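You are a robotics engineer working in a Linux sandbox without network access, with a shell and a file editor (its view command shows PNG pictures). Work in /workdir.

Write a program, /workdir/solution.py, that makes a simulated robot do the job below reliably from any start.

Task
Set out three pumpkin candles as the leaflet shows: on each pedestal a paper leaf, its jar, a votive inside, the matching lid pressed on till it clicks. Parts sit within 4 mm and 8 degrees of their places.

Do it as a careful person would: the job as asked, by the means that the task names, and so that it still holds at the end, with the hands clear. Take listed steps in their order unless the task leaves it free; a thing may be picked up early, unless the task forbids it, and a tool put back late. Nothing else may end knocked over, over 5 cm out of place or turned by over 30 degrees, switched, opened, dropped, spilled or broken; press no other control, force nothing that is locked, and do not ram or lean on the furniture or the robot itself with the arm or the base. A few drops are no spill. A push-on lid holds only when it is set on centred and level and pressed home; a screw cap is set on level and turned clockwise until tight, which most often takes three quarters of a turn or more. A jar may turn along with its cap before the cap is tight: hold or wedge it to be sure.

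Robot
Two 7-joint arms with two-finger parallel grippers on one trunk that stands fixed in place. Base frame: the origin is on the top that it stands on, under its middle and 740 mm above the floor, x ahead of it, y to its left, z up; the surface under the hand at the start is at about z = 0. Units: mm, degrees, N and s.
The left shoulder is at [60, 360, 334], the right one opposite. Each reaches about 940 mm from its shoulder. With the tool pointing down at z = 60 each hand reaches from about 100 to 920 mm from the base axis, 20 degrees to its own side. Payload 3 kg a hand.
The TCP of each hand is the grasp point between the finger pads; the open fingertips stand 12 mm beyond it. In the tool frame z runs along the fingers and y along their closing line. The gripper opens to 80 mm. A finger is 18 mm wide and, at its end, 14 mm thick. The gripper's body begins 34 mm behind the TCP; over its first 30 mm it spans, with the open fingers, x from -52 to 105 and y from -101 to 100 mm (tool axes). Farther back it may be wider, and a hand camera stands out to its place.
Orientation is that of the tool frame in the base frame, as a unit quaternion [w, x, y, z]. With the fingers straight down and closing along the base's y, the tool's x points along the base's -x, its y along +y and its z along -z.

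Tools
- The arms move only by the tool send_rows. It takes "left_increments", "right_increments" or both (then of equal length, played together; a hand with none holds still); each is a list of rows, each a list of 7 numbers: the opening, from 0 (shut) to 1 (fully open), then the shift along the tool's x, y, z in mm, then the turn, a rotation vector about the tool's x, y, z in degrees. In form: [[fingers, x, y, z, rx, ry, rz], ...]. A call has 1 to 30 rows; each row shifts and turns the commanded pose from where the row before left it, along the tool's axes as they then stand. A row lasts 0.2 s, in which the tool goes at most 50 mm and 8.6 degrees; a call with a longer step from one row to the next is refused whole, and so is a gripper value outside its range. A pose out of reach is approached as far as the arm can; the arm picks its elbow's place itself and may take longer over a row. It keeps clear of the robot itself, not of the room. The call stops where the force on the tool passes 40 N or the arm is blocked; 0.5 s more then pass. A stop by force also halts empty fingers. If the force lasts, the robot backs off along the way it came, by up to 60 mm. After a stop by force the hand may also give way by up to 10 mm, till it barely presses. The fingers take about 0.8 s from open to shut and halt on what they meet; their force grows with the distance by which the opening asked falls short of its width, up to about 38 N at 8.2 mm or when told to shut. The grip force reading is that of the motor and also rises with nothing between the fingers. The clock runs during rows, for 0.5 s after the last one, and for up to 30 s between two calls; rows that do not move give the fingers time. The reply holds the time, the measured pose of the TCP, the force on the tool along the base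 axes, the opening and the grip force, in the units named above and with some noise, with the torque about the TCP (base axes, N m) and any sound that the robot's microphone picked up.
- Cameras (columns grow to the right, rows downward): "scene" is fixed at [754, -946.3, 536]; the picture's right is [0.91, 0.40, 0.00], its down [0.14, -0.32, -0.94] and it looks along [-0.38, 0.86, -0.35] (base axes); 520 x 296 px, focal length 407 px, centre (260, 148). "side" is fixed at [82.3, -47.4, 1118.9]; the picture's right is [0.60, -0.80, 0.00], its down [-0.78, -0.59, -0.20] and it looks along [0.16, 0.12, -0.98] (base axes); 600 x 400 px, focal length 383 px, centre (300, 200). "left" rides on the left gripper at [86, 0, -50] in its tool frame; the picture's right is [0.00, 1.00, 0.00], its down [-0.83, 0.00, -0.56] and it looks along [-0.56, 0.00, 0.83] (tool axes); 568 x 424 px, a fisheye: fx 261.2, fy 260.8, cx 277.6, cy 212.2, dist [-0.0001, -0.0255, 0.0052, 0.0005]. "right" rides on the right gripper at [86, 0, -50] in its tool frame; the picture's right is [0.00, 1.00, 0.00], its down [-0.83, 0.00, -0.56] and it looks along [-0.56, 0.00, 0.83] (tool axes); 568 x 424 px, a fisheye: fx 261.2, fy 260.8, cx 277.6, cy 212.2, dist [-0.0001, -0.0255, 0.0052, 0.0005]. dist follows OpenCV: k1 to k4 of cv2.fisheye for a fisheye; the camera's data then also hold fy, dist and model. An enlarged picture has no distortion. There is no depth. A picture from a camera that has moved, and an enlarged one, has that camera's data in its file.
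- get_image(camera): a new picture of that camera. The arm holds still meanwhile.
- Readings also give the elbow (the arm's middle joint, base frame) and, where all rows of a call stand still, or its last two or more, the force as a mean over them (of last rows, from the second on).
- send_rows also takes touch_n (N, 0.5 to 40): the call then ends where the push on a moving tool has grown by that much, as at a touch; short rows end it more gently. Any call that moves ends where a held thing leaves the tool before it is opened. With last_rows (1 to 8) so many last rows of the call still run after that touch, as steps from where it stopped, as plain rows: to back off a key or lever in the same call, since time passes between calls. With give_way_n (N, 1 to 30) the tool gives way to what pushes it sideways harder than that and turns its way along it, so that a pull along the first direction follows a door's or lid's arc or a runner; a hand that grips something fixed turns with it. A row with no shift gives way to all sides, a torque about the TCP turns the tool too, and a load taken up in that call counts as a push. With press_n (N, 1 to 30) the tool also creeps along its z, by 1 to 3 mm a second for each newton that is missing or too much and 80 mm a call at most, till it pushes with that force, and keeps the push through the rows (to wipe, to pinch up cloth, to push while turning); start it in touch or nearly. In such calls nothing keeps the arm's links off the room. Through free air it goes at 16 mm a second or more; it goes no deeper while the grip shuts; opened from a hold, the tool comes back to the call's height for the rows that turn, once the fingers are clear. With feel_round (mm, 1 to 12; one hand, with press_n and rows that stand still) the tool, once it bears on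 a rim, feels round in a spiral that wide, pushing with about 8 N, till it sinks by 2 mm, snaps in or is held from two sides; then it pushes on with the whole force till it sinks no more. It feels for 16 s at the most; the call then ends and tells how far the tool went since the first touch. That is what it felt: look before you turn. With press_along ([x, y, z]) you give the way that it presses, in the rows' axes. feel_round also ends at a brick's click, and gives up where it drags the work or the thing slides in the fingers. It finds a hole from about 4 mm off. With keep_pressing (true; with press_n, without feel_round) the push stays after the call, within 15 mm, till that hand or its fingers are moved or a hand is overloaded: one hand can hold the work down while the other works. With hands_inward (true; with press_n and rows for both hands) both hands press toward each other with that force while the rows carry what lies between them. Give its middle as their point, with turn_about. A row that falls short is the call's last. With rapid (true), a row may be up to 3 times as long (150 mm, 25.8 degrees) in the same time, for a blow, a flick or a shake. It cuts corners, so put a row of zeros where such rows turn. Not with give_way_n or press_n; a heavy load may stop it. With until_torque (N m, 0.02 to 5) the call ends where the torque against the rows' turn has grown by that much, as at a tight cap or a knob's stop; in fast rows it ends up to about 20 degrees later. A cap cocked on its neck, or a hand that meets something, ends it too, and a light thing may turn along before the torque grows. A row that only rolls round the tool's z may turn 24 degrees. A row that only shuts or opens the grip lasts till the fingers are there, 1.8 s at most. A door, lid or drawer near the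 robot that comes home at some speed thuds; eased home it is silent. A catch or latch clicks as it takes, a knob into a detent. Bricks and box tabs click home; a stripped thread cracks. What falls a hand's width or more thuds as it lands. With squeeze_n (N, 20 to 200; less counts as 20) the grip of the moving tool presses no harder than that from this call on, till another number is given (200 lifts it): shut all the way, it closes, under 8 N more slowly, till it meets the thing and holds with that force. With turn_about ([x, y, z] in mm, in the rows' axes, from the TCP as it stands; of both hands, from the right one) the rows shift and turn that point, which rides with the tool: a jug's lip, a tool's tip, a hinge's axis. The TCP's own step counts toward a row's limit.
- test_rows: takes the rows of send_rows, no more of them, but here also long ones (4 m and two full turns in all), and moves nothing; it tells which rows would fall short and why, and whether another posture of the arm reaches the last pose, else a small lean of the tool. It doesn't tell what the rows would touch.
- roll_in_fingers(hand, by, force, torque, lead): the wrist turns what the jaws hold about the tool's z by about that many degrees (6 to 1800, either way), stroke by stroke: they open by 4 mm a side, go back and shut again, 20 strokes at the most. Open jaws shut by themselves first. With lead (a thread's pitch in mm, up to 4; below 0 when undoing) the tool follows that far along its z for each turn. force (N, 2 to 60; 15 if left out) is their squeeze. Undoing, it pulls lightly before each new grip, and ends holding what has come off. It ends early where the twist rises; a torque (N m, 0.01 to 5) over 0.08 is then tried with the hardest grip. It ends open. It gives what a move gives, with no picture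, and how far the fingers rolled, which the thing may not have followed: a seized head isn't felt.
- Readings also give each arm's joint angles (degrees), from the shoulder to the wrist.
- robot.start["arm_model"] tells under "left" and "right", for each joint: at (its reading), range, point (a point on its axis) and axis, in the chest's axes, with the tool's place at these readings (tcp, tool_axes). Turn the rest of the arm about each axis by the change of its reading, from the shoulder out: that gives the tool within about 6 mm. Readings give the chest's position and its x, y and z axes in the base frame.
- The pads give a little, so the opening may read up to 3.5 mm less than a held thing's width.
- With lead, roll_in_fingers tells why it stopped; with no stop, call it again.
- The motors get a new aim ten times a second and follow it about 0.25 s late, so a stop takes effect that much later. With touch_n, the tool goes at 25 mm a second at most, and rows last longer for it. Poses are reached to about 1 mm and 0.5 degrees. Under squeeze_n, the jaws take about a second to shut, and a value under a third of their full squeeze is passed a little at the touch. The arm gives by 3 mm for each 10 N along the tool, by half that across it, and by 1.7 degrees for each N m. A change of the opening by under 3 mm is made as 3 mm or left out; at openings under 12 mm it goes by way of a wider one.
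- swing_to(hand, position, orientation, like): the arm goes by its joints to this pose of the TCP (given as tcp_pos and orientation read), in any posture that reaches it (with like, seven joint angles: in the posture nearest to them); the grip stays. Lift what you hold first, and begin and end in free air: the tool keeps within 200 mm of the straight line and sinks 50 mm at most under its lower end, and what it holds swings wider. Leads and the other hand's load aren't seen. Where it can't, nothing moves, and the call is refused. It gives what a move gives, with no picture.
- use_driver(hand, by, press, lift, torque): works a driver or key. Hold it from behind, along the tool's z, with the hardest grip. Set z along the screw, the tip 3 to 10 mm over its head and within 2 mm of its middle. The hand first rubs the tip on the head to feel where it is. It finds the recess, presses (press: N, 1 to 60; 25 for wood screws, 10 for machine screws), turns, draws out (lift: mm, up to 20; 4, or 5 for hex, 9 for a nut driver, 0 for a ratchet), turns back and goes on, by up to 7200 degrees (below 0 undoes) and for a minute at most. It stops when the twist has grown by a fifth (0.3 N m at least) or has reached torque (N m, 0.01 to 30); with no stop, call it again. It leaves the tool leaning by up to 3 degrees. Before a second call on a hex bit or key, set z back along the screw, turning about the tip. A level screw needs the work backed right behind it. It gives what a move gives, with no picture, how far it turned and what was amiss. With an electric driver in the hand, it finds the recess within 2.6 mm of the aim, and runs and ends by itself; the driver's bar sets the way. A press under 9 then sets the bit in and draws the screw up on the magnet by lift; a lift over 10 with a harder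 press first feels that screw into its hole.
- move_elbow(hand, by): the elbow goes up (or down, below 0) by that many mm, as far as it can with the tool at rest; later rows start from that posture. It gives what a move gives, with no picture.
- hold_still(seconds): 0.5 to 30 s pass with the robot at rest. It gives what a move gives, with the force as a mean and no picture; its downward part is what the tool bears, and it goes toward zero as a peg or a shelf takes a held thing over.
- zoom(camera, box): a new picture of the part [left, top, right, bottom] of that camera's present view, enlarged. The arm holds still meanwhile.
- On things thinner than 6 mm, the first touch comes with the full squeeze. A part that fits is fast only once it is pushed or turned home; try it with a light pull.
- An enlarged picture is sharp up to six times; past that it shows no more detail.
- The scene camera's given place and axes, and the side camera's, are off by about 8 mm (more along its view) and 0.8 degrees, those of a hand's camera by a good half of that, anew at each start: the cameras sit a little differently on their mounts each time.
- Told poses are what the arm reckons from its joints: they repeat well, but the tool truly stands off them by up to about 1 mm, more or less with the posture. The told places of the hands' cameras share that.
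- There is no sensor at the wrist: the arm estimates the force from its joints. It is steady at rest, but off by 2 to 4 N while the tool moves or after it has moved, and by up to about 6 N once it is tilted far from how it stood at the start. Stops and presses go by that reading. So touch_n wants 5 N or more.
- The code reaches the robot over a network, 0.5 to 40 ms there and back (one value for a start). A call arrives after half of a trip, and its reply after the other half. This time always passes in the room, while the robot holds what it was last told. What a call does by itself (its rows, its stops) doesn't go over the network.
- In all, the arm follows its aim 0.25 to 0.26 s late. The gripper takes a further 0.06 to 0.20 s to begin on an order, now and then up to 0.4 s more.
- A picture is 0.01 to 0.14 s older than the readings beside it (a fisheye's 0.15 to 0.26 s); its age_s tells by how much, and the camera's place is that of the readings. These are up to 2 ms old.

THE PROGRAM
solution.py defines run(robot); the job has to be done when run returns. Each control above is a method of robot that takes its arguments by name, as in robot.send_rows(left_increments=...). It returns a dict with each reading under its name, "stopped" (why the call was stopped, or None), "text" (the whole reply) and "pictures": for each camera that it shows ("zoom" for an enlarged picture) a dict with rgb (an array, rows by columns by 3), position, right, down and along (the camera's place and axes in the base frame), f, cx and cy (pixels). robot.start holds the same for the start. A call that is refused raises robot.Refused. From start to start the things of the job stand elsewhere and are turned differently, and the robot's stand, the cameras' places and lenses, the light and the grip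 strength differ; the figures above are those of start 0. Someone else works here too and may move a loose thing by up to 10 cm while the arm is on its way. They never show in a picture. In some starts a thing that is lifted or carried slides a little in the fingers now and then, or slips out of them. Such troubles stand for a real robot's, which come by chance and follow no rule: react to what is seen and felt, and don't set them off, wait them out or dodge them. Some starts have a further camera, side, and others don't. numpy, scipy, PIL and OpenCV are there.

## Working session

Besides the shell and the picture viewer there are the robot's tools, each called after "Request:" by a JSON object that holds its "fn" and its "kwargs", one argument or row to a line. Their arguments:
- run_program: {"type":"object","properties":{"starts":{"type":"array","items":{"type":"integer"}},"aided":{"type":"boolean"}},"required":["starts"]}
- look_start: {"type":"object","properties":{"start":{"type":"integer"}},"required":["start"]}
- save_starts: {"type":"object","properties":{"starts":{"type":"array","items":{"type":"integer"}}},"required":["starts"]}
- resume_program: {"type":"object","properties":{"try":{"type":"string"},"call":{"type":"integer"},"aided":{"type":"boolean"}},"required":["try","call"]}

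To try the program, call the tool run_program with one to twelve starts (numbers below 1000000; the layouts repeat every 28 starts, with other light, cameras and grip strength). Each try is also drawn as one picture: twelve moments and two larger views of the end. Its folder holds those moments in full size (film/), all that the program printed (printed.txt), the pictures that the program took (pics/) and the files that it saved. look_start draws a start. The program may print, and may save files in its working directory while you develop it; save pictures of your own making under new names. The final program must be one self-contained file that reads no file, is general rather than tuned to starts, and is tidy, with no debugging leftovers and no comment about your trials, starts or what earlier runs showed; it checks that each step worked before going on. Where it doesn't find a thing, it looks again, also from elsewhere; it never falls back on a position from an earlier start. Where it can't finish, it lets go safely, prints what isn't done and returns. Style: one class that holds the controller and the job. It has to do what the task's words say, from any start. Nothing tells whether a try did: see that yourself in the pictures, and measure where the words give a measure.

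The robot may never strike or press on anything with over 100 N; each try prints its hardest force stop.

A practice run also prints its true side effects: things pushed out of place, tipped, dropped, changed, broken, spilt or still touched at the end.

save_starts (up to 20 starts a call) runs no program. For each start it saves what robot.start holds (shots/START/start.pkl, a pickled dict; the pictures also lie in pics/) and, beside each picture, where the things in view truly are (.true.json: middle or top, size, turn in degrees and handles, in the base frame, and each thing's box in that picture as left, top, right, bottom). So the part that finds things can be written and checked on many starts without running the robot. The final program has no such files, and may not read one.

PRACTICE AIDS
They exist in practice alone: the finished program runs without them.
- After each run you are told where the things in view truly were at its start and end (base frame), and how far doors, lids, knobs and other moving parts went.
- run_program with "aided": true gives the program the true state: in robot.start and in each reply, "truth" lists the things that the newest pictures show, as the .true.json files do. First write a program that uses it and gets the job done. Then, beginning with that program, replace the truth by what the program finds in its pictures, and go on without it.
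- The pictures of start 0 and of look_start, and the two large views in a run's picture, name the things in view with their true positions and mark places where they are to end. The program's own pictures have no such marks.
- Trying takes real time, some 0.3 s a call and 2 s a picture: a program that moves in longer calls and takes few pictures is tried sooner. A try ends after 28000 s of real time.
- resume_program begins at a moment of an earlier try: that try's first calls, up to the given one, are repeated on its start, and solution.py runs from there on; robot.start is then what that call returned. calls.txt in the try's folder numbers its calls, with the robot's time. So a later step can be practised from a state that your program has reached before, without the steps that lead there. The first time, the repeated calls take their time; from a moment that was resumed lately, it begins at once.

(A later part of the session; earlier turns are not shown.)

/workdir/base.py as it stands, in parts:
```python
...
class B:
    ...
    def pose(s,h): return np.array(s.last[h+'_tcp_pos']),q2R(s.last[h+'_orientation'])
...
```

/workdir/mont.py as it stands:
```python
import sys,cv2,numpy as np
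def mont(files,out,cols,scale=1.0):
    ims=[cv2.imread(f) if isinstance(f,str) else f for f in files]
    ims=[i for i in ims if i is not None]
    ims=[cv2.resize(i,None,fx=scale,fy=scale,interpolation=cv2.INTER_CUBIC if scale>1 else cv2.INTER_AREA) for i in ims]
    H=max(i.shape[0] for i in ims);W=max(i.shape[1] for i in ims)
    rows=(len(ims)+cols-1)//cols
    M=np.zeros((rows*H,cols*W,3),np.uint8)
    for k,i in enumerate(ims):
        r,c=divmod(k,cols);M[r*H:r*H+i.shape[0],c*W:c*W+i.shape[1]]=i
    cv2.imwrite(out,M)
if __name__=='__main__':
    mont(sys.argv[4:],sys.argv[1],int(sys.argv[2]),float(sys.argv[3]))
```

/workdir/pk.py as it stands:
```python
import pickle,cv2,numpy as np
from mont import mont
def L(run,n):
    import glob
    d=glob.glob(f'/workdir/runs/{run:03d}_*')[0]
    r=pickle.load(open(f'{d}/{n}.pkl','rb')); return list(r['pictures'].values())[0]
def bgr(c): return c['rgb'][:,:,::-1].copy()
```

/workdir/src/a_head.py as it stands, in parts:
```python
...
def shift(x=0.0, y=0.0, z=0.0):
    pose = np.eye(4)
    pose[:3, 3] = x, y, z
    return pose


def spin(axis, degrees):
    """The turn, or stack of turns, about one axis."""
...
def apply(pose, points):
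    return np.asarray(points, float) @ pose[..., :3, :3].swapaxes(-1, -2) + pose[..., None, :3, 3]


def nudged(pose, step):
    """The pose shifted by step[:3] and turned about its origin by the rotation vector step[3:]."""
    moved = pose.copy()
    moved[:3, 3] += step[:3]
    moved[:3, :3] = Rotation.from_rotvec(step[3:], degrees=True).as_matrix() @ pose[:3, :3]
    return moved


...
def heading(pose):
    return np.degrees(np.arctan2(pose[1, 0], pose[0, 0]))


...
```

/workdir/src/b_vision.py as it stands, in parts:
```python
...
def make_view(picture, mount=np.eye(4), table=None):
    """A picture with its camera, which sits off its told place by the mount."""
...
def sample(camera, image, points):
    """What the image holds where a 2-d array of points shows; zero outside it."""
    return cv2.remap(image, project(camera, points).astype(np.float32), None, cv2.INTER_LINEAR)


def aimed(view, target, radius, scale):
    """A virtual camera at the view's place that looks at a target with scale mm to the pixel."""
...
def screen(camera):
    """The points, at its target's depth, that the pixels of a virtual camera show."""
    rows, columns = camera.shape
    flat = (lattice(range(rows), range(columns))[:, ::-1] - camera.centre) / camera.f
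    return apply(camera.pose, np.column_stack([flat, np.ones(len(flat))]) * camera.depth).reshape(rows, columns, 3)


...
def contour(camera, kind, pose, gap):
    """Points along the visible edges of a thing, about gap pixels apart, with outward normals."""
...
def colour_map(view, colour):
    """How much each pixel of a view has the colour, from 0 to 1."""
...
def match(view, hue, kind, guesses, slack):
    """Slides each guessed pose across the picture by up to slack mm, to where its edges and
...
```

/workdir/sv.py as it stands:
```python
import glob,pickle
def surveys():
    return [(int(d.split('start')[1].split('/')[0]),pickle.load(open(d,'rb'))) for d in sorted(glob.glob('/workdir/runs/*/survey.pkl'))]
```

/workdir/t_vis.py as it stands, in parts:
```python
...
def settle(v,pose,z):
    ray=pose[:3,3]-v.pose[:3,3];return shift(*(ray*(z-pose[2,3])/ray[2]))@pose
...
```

View /workdir/v/a.png

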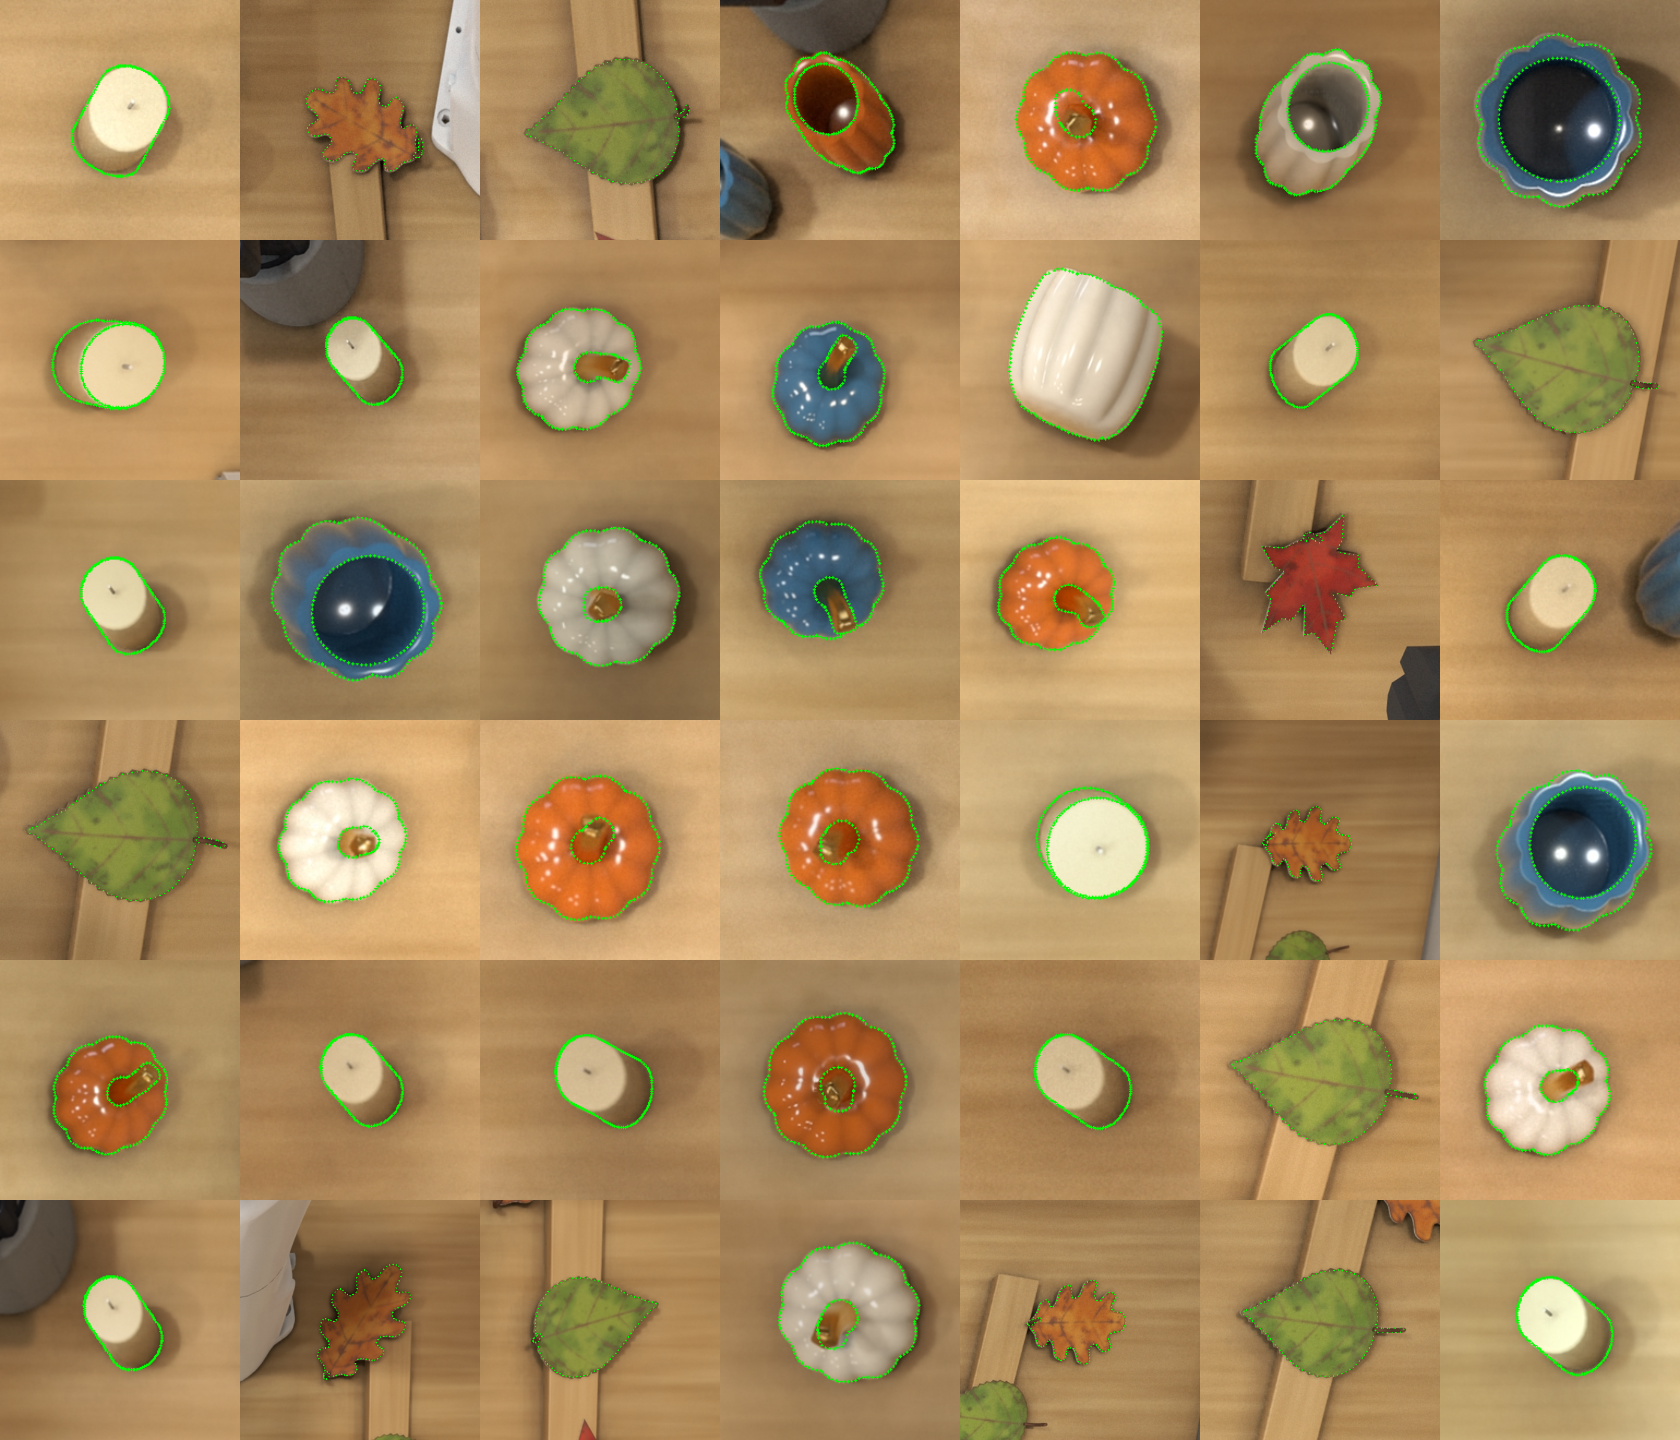

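```bash
cd /workdir && cat > t_shape.py <<'EOF'
from t_vis import *
from pk import L
from scipy.optimize import minimize
np.set_printoptions(suppress=True,precision=2,linewidth=200)
M0=nudged(np.eye(4),np.load('cal0.npy'));M20=nudged(np.eye(4),np.load('cal20.npy'))
def V(run,n,M):
    p=L(run,n);v=make_view(p,M,np.array([.2,.34]));v.pic=p;return v
def lobed(r,z,dent):
    a=np.linspace(0,2*np.pi,80,endpoint=False);k=r*(1-dent*(1-np.abs(np.cos(5*a))**1*0-np.cos(5*((a+np.pi/10)%(np.pi/5)-np.pi/10))))
    return np.column_stack([k*np.cos(a),k*np.sin(a),z+0*a])
def big(v,kind,T,w=None):
    cam=aimed(v,apply(T,[kind.middle])[0],kind.reach*1.25,kind.reach/160);im=sample(v,v.pic['rgb'][:,:,::-1].copy(),screen(cam))
    for u in contour(cam,kind,T,7).pixels:cv2.circle(im,(int(u[0]*16),int(u[1]*16)),14,(0,255,0),-1,shift=4)
    return im
ims=[]
J=Record(**vars(JAR));J.layers=[JAR.layers[0],[lobed(27,47.4,.09)],JAR.layers[1]]
for k in (0,1,3,4):
    v=V(6,f'jar{k}',M0);r=fit([v],[colour_map(v,'orange')],J,shift(431,440,0)@spin(Z,61),[5,5,1,.1,.1,5],(3,2,1.5,1));print('jar',r.pose[:3,3],heading(r.pose),r.quality);ims.append(big(v,J,r.pose))
for k in range(3):
    v=V(7,f'vot{k}',M20);hue=colour_map(v,'pale')
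    T=match(v,hue,VOTIVE,[shift(489,184,0)],10)[0][1];r=fit([v],[hue],VOTIVE,settle(v,T,0),[5,5,1,.1,.1,0],(3,2,1.5,1));print('vot',r.pose[:3,3],r.quality);ims.append(big(v,VOTIVE,r.pose))
v=V(6,'vot1',M0);r=fit([v],[colour_map(v,'pale')],VOTIVE,shift(296,-121,0),[5,5,1,.1,.1,0],(3,2,1.5,1));ims.append(big(v,VOTIVE,r.pose))
for k in range(6):
    v=V(7,f'lid{k}',M20);r=fit([v],[colour_map(v,'blue')],LID,shift(381,-87,0)@spin(Z,-174),[5,5,1,.1,.1,5],(3,2,1.5,1));print('lid',r.pose[:3,3],heading(r.pose),r.quality);ims.append(big(v,LID,r.pose))
for k in (1,2):
    v=V(6,f'lid{k}',M0);r=fit([v],[colour_map(v,'orange')],LID,shift(473,-10,0)@spin(Z,5),[5,5,1,.1,.1,5],(3,2,1.5,1));print('lid',r.pose[:3,3],heading(r.pose),r.quality);ims.append(big(v,LID,r.pose))
mont(ims,'v/a.png',4)
EOF
python t_shape.py
```

```text
jar [431.75 440.17  -0.24] 59.853244508130345 0.6071502834888496
jar [431.41 439.85  -0.33] 59.77858603321541 0.646452957305674
jar [432.28 439.64   0.34] 59.88855300342769 0.6925637408396574
jar [432.26 439.91   0.23] 59.7454324394763 0.6407915054270221
vot [490.14 182.23   1.24] 0.5266547564213165
vot [490.75 182.36  -0.41] 0.585541315837894
vot [489.26 181.24   0.57] 0.7723056391716715
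lid [380.81 -89.48  -0.24] -174.73241051640363 0.6962847566617556
lid [380.3  -88.26  -0.15] -175.81292647035818 0.7492913799032818
lid [380.15 -88.97  -0.29] -175.13099043558336 0.6741623780529226
lid [380.7  -88.81  -0.79] -175.07336689229174 0.6755490333838593
lid [379.16 -87.47  -0.52] -173.57002072811161 0.60525069712397
lid [380.96 -88.2    0.02] -175.8402292634452 0.7077281661545365
lid [473.67  -9.67  -0.96] 4.332308255751397 0.7209755271613075
lid [474.13  -6.62  -1.16] 6.42253706717385 0.6060834763792088
```

View /workdir/v/a.png

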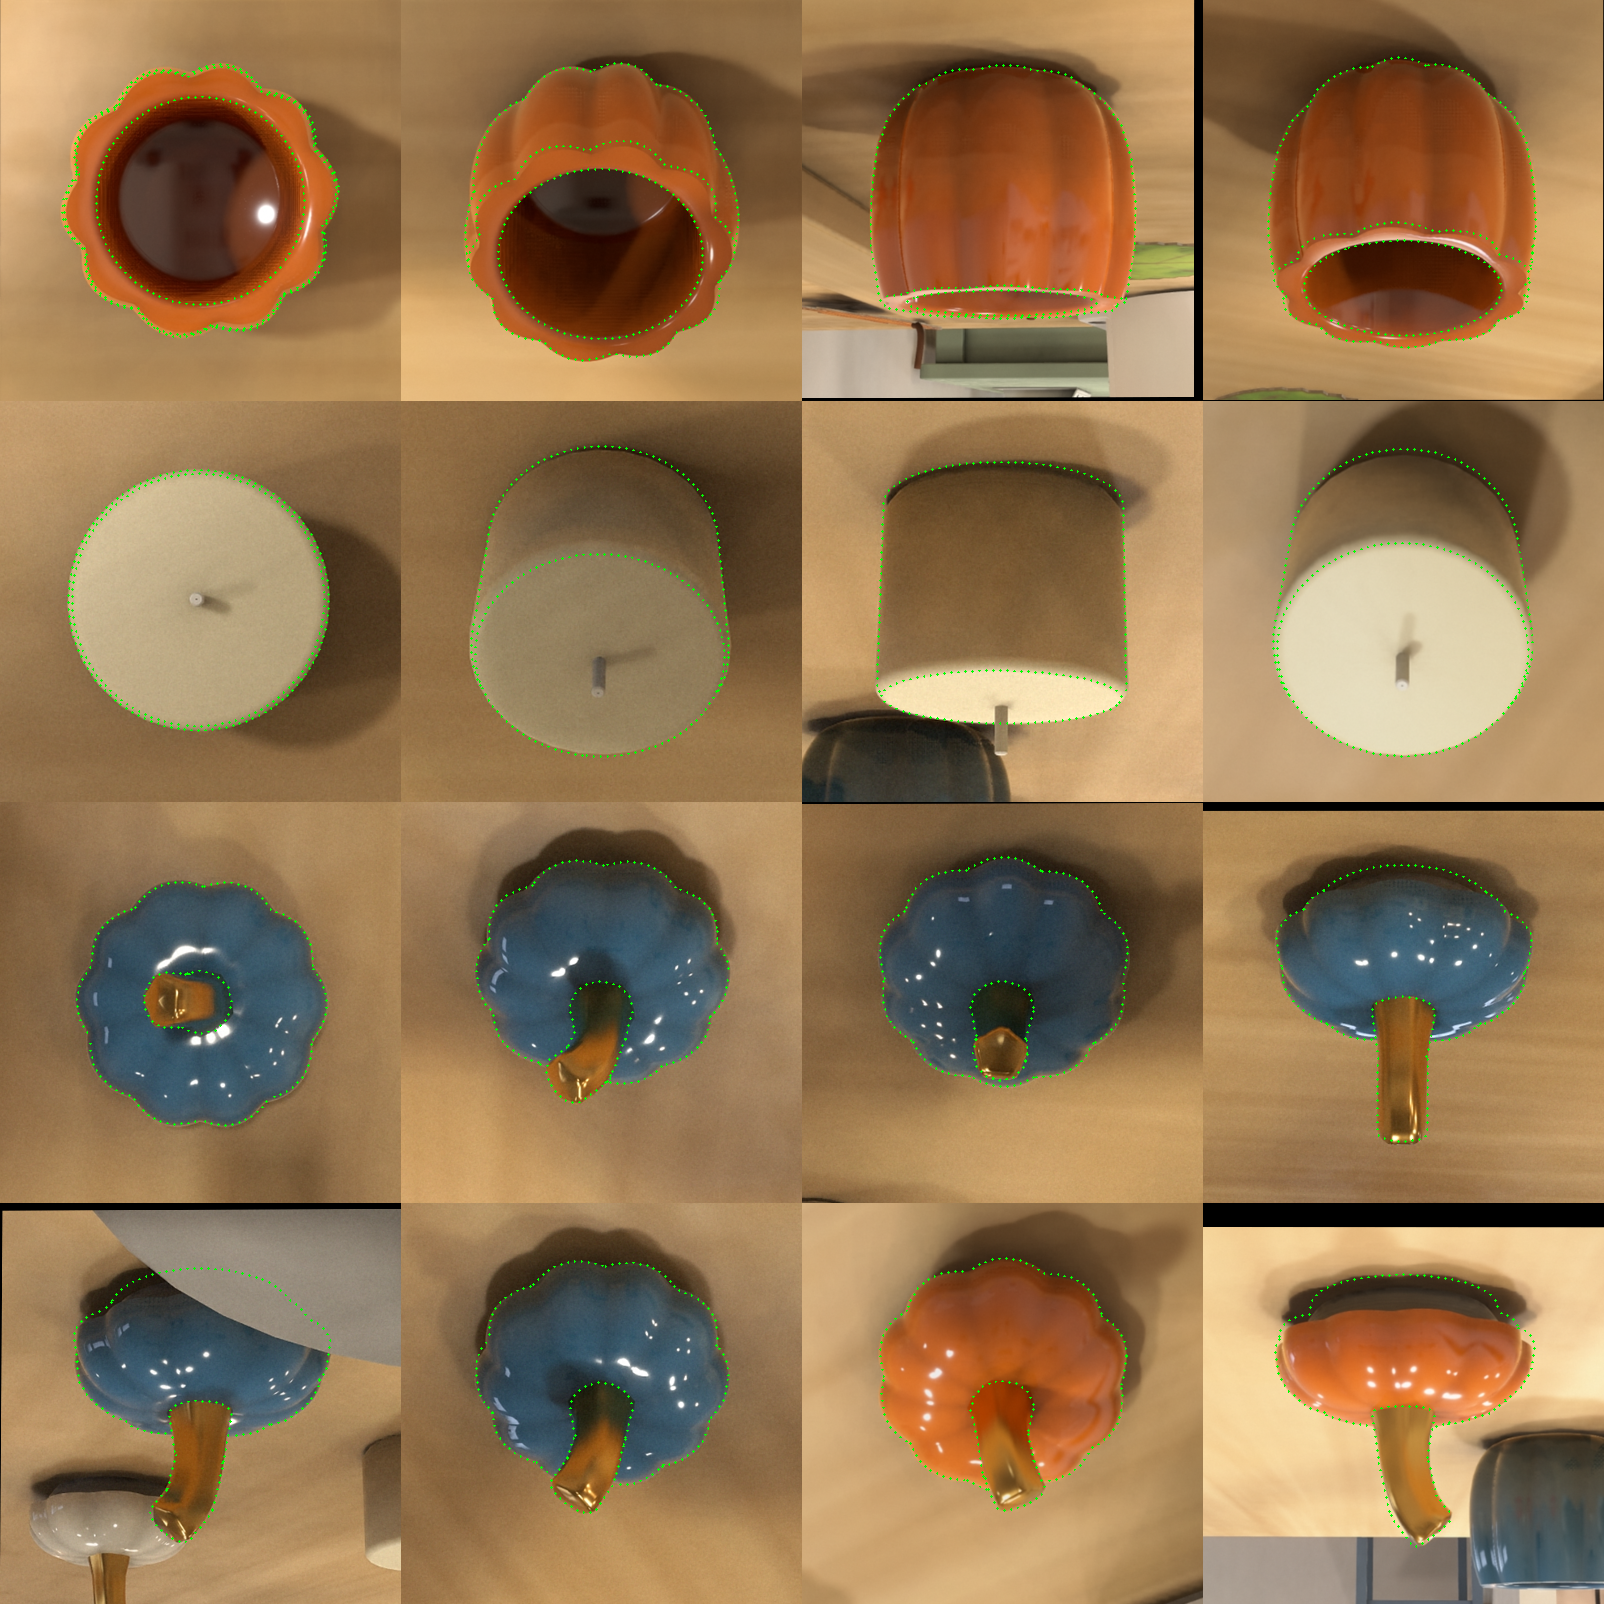

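```bash
cd /workdir && grep -v TRUTH runs/008_start25/printed.txt | cut -c1-190 | tail -42; grep TRUTH runs/008_start25/printed.txt | cut -c1-150; head -5 runs/008_start25/calls.txt; ls runs/008_start25/pics | head -5; python -c "
import pickle;r=pickle.load(open('runs/008_start25/lid_c.pkl','rb'));print(r.keys(),r['text'][:300]);print({k:v for k,v in r['pictures']['zoom'].items() if k!='rgb'})"
```

```text
[413.7  91.  156. ] [413.0, 90.2, 156.6] F [1.2, 1.3, -2.3] w 23.5 0.0 24.9 {'head pan, tilt': [21.5, 57.1]}
goal [356.65948614  66.73930763  56.        ]
[485. 211. 182.] [485.8, 212.0, 182.2] F [-1.1, 0.4, -1.5] w 80.1 0.1 27.3 {'head pan, tilt': [21.5, 57.1]}
[485. 211. 112.] [484.1, 210.5, 111.9] F [0.6, 0.6, -1.2] w 80.1 0.0 28.2 {'head pan, tilt': [21.5, 57.1]}
[485. 211.  32.] [484.9, 210.7, 31.7] F [-0.9, 0.2, 0.0] w 80.1 0.1 30.6 {'head pan, tilt': [21.5, 57.1]}
None [484.9, 210.8, 31.6] F [-0.9, 0.3, 0.0] w 58.3 17.7 32.5 {'head pan, tilt': [21.5, 57.1]}
[485. 211. 172.] [485.5, 210.8, 171.9] F [0.2, 1.0, -3.4] w 58.3 17.6 34.6 {'head pan, tilt': [21.5, 57.1]}
[360.1  68.2 169. ] [359.8, 69.0, 169.2] F [-0.2, 1.3, -2.8] w 58.3 17.8 37.2 {'head pan, tilt': [21.5, 57.1]}
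[360.1  68.2  95. ] [359.8, 67.7, 94.5] F [0.1, 0.0, -1.5] w 58.3 17.8 39.5 {'head pan, tilt': [21.5, 57.1]}
STOP stopped in row 5 (left hand): the force on the tool changed by as much as was asked; the commanded pose now lies on the row's line, as far along as the tool got
[360.1  68.2  85. ] [360.0, 68.1, 88.4] F [-0.3, 1.0, -0.9] w 58.3 17.7 41.0 {'stopped': "stopped in row 5 (left hand): the force on the tool changed by as much as was asked; the commanded p
None [360.0, 68.0, 88.4] F [0.0, 1.1, -0.7] w 80.1 0.0 42.2 {'head pan, tilt': [21.5, 57.1]}
[360.1  68.2 169. ] [359.4, 69.1, 169.3] F [-0.2, -0.3, -2.2] w 80.1 0.1 43.7 {'head pan, tilt': [21.5, 57.1]}
[479.   9. 183.] [480.1, 9.1, 182.4] F [-0.9, 1.4, -1.6] w 56.1 0.0 46.0 {'head pan, tilt': [21.5, 57.1]}
[479.   9. 113.] [478.4, 8.7, 114.5] F [-0.9, 0.1, -0.6] w 56.1 0.1 47.0 {'head pan, tilt': [21.5, 57.1]}
[479.   9.  33.] [479.0, 9.8, 32.6] F [-0.3, 1.0, -1.1] w 56.1 0.1 49.5 {'head pan, tilt': [21.5, 57.1]}
None [479.1, 9.7, 33.0] F [-0.1, 0.9, -0.9] w 35.9 17.5 51.2 {'head pan, tilt': [21.5, 57.1]}
[479.   9. 213.] [479.6, 8.4, 212.7] F [-1.1, 0.3, -2.5] w 35.9 21.3 54.3 {'head pan, tilt': [21.5, 57.1]}
[360.1  68.2 213.5] [359.8, 68.0, 214.0] F [0.8, 0.4, -2.1] w 35.9 21.5 56.6 {'head pan, tilt': [21.5, 57.1]}
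[360.1  68.2 143.5] [360.2, 68.3, 143.4] F [-0.1, -0.6, -0.1] w 35.9 21.7 59.0 {'head pan, tilt': [21.5, 57.1]}
[360.1  68.2 118.5] [360.2, 68.9, 117.6] F [0.7, -0.1, -0.4] w 35.9 21.1 60.9 {'head pan, tilt': [21.5, 57.1]}
None [360.2, 68.9, 117.7] F [0.6, -0.1, 0.0] w 47.7 0.0 62.8 {'head pan, tilt': [21.5, 57.1]}
[360.1  68.2 198.5] [359.3, 67.9, 199.5] F [0.3, 0.5, -2.0] w 47.7 0.1 64.4 {'head pan, tilt': [21.5, 57.1]}
[324. -60. 186.] [324.4, -60.5, 185.5] F [0.6, 1.5, -2.1] w 39.8 0.0 66.8 {'head pan, tilt': [21.5, 57.1]}
[324. -60. 116.] [323.8, -60.1, 116.4] F [0.1, 0.7, -0.1] w 39.8 0.1 67.8 {'head pan, tilt': [21.5, 57.1]}
[324. -60.  36.] [324.3, -59.1, 35.3] F [-0.9, -0.2, -0.3] w 39.8 0.1 70.3 {'head pan, tilt': [21.5, 57.1]}
None [324.3, -59.1, 35.4] F [-0.7, -0.2, -0.7] w 8.6 36.3 71.6 {'head pan, tilt': [21.5, 57.1]}
[324. -60. 216.] [324.6, -60.3, 216.8] F [-0.6, 0.3, -3.0] w 8.6 36.2 74.1 {'head pan, tilt': [21.5, 57.1]}
[360.1  68.2 214.5] [360.6, 67.8, 215.6] F [-0.8, -1.1, -1.6] w 8.6 36.7 78.8 {'head pan, tilt': [21.5, 57.1]}
[360.1  68.2 144.5] [359.2, 67.7, 144.3] F [0.7, 1.1, -1.6] w 8.6 36.3 81.2 {'head pan, tilt': [21.5, 57.1]}
STOP stopped in row 7 (left hand): the force on the tool changed by as much as was asked; the commanded pose now lies on the row's line, as far along as the tool got
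[360.1  68.2 129.5] [360.7, 68.3, 134.7] F [-0.4, 0.2, 0.5] w 8.6 35.8 83.2 {'stopped': "stopped in row 7 (left hand): the force on the tool changed by as much as was asked; the commanded po
None [360.3, 69.1, 134.8] F [-0.6, 0.0, 2.7] w 8.6 35.5 85.2 {'head pan, tilt': [21.5, 57.1]}
None [360.9, 68.5, 134.5] F [-1.9, 1.1, 8.9] w 8.6 36.1 86.1 {'head pan, tilt': [21.5, 57.1]}
None [361.1, 68.4, 134.5] F [-2.4, 0.2, 11.6] w 8.6 36.1 87.0 {'head pan, tilt': [21.5, 57.1]}
None [361.4, 68.1, 133.6] F [-2.8, 0.6, 14.5] w 8.6 35.7 88.0 {'head pan, tilt': [21.5, 57.1], 'heard': 'snap'}
None [361.6, 68.0, 133.6] F [-4.7, 1.9, 18.7] w 8.6 36.4 89.0 {'head pan, tilt': [21.5, 57.1]}
None [361.6, 67.7, 133.5] F [-4.4, 4.5, 24.4] w 8.6 36.6 89.9 {'head pan, tilt': [21.5, 57.1]}
None [361.7, 67.5, 133.6] F [-4.9, 5.1, 27.7] w 8.6 35.2 90.8 {'head pan, tilt': [21.5, 57.1]}
None [361.8, 67.4, 133.5] F [-5.8, 4.8, 33.8] w 8.6 35.9 91.7 {'head pan, tilt': [21.5, 57.1]}
None [361.9, 67.4, 133.4] F [0.5, -0.4, 0.4] w 39.6 0.2 94.8 {'head pan, tilt': [21.5, 57.1]}
[360.1  68.2 214.5] [358.7, 69.3, 203.9] F [-0.3, 0.3, -3.5] w 39.6 0.0 96.3 {'head pan, tilt': [21.5, 57.1]}
   TRUTH [([410.0, 527.0, 149.0], -90.0, 0, [135.0, 164.0])]
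   TRUTH [([356.0, 67.0, 70.0], -158.0, 0, [56.0, 84.0])]
   TRUTH [([360.0, 68.0, 81.0], 57.0, 0, [57.0, 105.0])]
   TRUTH [([538.0, -96.0, 19.0], 90.0, 0, [0.0, 38.0]), ([360.0, 69.0, 82.0], -132.0, 0, [63.0, 101.0]), ([367.0, -326.0, 19.0], 86.0, 0, [0.0, 38.0])
   TRUTH [([360.0, 69.0, 124.0], -87.0, 0, [99.0, 150.0])]
   TRUTH [([361.0, 68.0, 123.0], -87.0, 0, [98.0, 148.0])]
   TRUTH [([361.0, 68.0, 81.0], 56.0, 0, [57.0, 105.0])]
1 1.6 s send_rows
2 3.7 s swing_to
3 4.6 s send_rows
4 5.6 s hold_still
5 5.6 s zoom
000_left.json
000_left.png
000_right.json
000_right.png
000_scene.json
dict_keys(['stopped', 'text', '1.70 times; it has an f, cx and cy of its own', 'truth', 'pictures']) 1.70 times; it has an f, cx and cy of its own
{'position': array([356.3, 153.7, 265.5]), 'right': array([0.9986, 0.0512, 0.0032]), 'down': array([ 0.0405, -0.8248,  0.5639]), 'along': array([ 0.0316, -0.5631, -0.8258]), 'f': 443.4, 'cx': 285.5, 'cy': 98.9, 'age_s': 0.194}
```

```bash
cd /workdir && ls -la . src && cat src/a_head.py
```

```text
.:
total 136
drwxr-xr-x  9 agent agent 4096 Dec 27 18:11 .
drwxr-xr-x 22 root  root  4096 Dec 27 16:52 ..
drwxr-xr-x  2 agent agent 4096 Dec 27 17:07 __pycache__
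-rw-r--r--  1 agent agent 4218 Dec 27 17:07 base.py
-rw-r--r--  1 agent agent  176 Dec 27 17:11 cal0.npy
-rw-r--r--  1 agent agent  176 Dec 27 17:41 cal20.npy
-rw-r--r--  1 agent agent 1491 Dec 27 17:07 kin.py
-rw-r--r--  1 agent agent 3649 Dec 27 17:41 leaves.pkl
-rw-r--r--  1 agent agent 1779 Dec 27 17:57 m_col.py
-rw-r--r--  1 agent agent  840 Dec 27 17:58 m_col2.py
-rw-r--r--  1 agent agent 2106 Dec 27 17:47 m_env.py
-rw-r--r--  1 agent agent 2114 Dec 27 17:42 m_goal.py
-rw-r--r--  1 agent agent 1770 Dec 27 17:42 m_goal2.py
-rw-r--r--  1 agent agent 1177 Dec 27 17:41 m_leaf.py
-rw-r--r--  1 agent agent 3522 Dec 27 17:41 m_leaf2.py
-rw-r--r--  1 agent agent 2414 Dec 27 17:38 m_parts.py
-rw-r--r--  1 agent agent  753 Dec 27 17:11 m_riser.py
-rw-r--r--  1 agent agent  655 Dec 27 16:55 mont.py
drwxr-xr-x  2 agent agent 4096 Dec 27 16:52 pics
-rw-r--r--  1 agent agent  261 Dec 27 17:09 pk.py
drwxr-xr-x 23 agent agent 4096 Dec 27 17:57 runs
-rw-r--r--  1 agent agent  846 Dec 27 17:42 shapes0.py
drwxr-xr-x 33 agent agent 4096 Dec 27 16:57 shots
-rw-r--r--  1 agent agent 1442 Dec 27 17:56 solution.py
drwxr-xr-x  2 agent agent 4096 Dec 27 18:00 src
drwxr-xr-x  3 agent agent 4096 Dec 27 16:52 start0
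-rw-r--r--  1 agent agent  171 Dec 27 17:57 sv.py
-rw-r--r--  1 agent agent 1957 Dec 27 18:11 t_shape.py
-rw-r--r--  1 agent agent 3855 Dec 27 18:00 t_vis.py
-rw-r--r--  1 agent agent  796 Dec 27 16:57 tr.py
drwxr-xr-x  2 agent agent 4096 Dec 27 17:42 v
-rw-r--r--  1 agent agent 5721 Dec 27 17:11 vis.py

src:
total 36
drwxr-xr-x 2 agent agent  4096 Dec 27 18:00 .
drwxr-xr-x 9 agent agent  4096 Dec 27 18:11 ..
-rw-r--r-- 1 agent agent  4512 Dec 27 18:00 a_head.py
-rw-r--r-- 1 agent agent 12432 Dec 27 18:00 b_vision.py
-rw-r--r-- 1 agent agent  2457 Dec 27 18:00 c_things.py
"""Sets out three pumpkin candles on the riser, as the leaflet shows.

Units are mm, degrees and N.  A pose is a 4 x 4 matrix in the base frame.
"""
from types import SimpleNamespace as Record

import cv2
import numpy as np
from scipy.ndimage import gaussian_filter1d
from scipy.sparse.csgraph import dijkstra
from scipy.spatial.distance import cdist
from scipy.spatial.transform import Rotation


# ---------------------------------------------------------------- geometry

X, Y, Z = 0, 1, 2


def shift(x=0.0, y=0.0, z=0.0):
    pose = np.eye(4)
    pose[:3, 3] = x, y, z
    return pose


def spin(axis, degrees):
    """The turn, or stack of turns, about one axis."""
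    angle = np.radians(degrees)
    i, j = (axis + 1) % 3, (axis + 2) % 3
    pose = np.zeros(np.shape(angle) + (4, 4)) + np.eye(4)
    pose[..., i, i] = pose[..., j, j] = np.cos(angle)
    pose[..., j, i], pose[..., i, j] = np.sin(angle), -np.sin(angle)
    return pose


def apply(pose, points):
    return np.asarray(points, float) @ pose[..., :3, :3].swapaxes(-1, -2) + pose[..., None, :3, 3]


def nudged(pose, step):
    """The pose shifted by step[:3] and turned about its origin by the rotation vector step[3:]."""
    moved = pose.copy()
    moved[:3, 3] += step[:3]
    moved[:3, :3] = Rotation.from_rotvec(step[3:], degrees=True).as_matrix() @ pose[:3, :3]
    return moved


def step_between(start, end):
    """The step that nudges one pose onto another."""
    turn = Rotation.from_matrix(end[..., :3, :3] @ start[..., :3, :3].swapaxes(-1, -2))
    return np.concatenate([end[..., :3, 3] - start[..., :3, 3], turn.as_rotvec(degrees=True)], -1)


def size(vector):
    return np.linalg.norm(vector, axis=-1)


def unit(vector):
    return vector / np.maximum(size(vector), 1e-9)[..., None]


def heading(pose):
    return np.degrees(np.arctan2(pose[1, 0], pose[0, 0]))


def tilt(pose):
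    return np.degrees(np.arccos(np.clip(pose[2, 2], -1, 1)))


def lattice(*axes):
    return np.stack(np.meshgrid(*axes, indexing='ij'), -1).reshape(-1, len(axes)).astype(float)


def ring(radius, z, x=0.0, count=48):
    angle = np.linspace(0, 2 * np.pi, count, endpoint=False)
    return np.column_stack([x + radius * np.cos(angle), radius * np.sin(angle), np.full(count, z)])


def drum(radius, low, high, x=0.0):
    return np.vstack([ring(radius, low, x), ring(radius, high, x)])


def lobes(profile, dent):
    """The ten convex wedges of a pumpkin with this (radius, height) profile."""
    angle = np.radians(np.linspace(-18, 18, 7))
    swell = 1 - dent * (1 - np.cos(5 * angle))
    wedge = [(r * s * np.cos(a), r * s * np.sin(a), z) for r, z in profile for a, s in zip(angle, swell)]
    wedge += [(0, 0, profile[0][1]), (0, 0, profile[-1][1])]
    return list(apply(spin(Z, np.arange(0, 360, 36)), wedge))


def tube(path):
    """The convex pieces of a stalk along (x, z, radius) stations."""
    path = np.array(path, float)
    lean = np.degrees(np.arctan2(np.gradient(path[:, 0]), np.gradient(path[:, 1])))
    rings = [apply(shift(x, 0, z) @ spin(Y, a), ring(r, 0, count=12)) for (x, z, r), a in zip(path, lean)]
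    return [np.vstack(pair) for pair in zip(rings, rings[1:])]


def block(xs, ys, zs, frame=np.eye(4)):
    """A solid is a box in a frame of its own, its upright edges rounded out by a radius."""
    low, high = np.array([xs, ys, zs], float).T
    return Record(frame=frame @ shift(*(low + high) / 2), half=(high - low) / 2, radius=0.0)


def column(x, y, radius, low, high, frame=np.eye(4)):
    return Record(frame=frame @ shift(x, y, (low + high) / 2), half=np.array([0, 0, (high - low) / 2]),
                  radius=radius)


def placed(solids, pose):
    return [Record(frame=pose @ s.frame, half=s.half, radius=s.radius) for s in solids]


def corners(solid):
    box = lattice(*[(-h, h) for h in solid.half])
    return apply(solid.frame, (box[:, None] + ring(solid.radius, 0, count=12)).reshape(-1, 3))


def distance(solid, points):
    """Signed distance of points from a solid."""
    out = np.abs((points - solid.frame[:3, 3]) @ solid.frame[:3, :3]) - solid.half
    x, y, z = out[..., 0], out[..., 1], out[..., 2]
    side = np.hypot(np.maximum(x, 0), np.maximum(y, 0)) + np.minimum(np.maximum(x, y), 0) - solid.radius
    return np.hypot(np.maximum(side, 0), np.maximum(z, 0)) + np.minimum(np.maximum(side, z), 0)


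def beads(start, end, radius, count):
    """A row of balls, each (x, y, z, radius)."""
    return np.column_stack([np.linspace(start, end, count), np.full(count, radius)])
```

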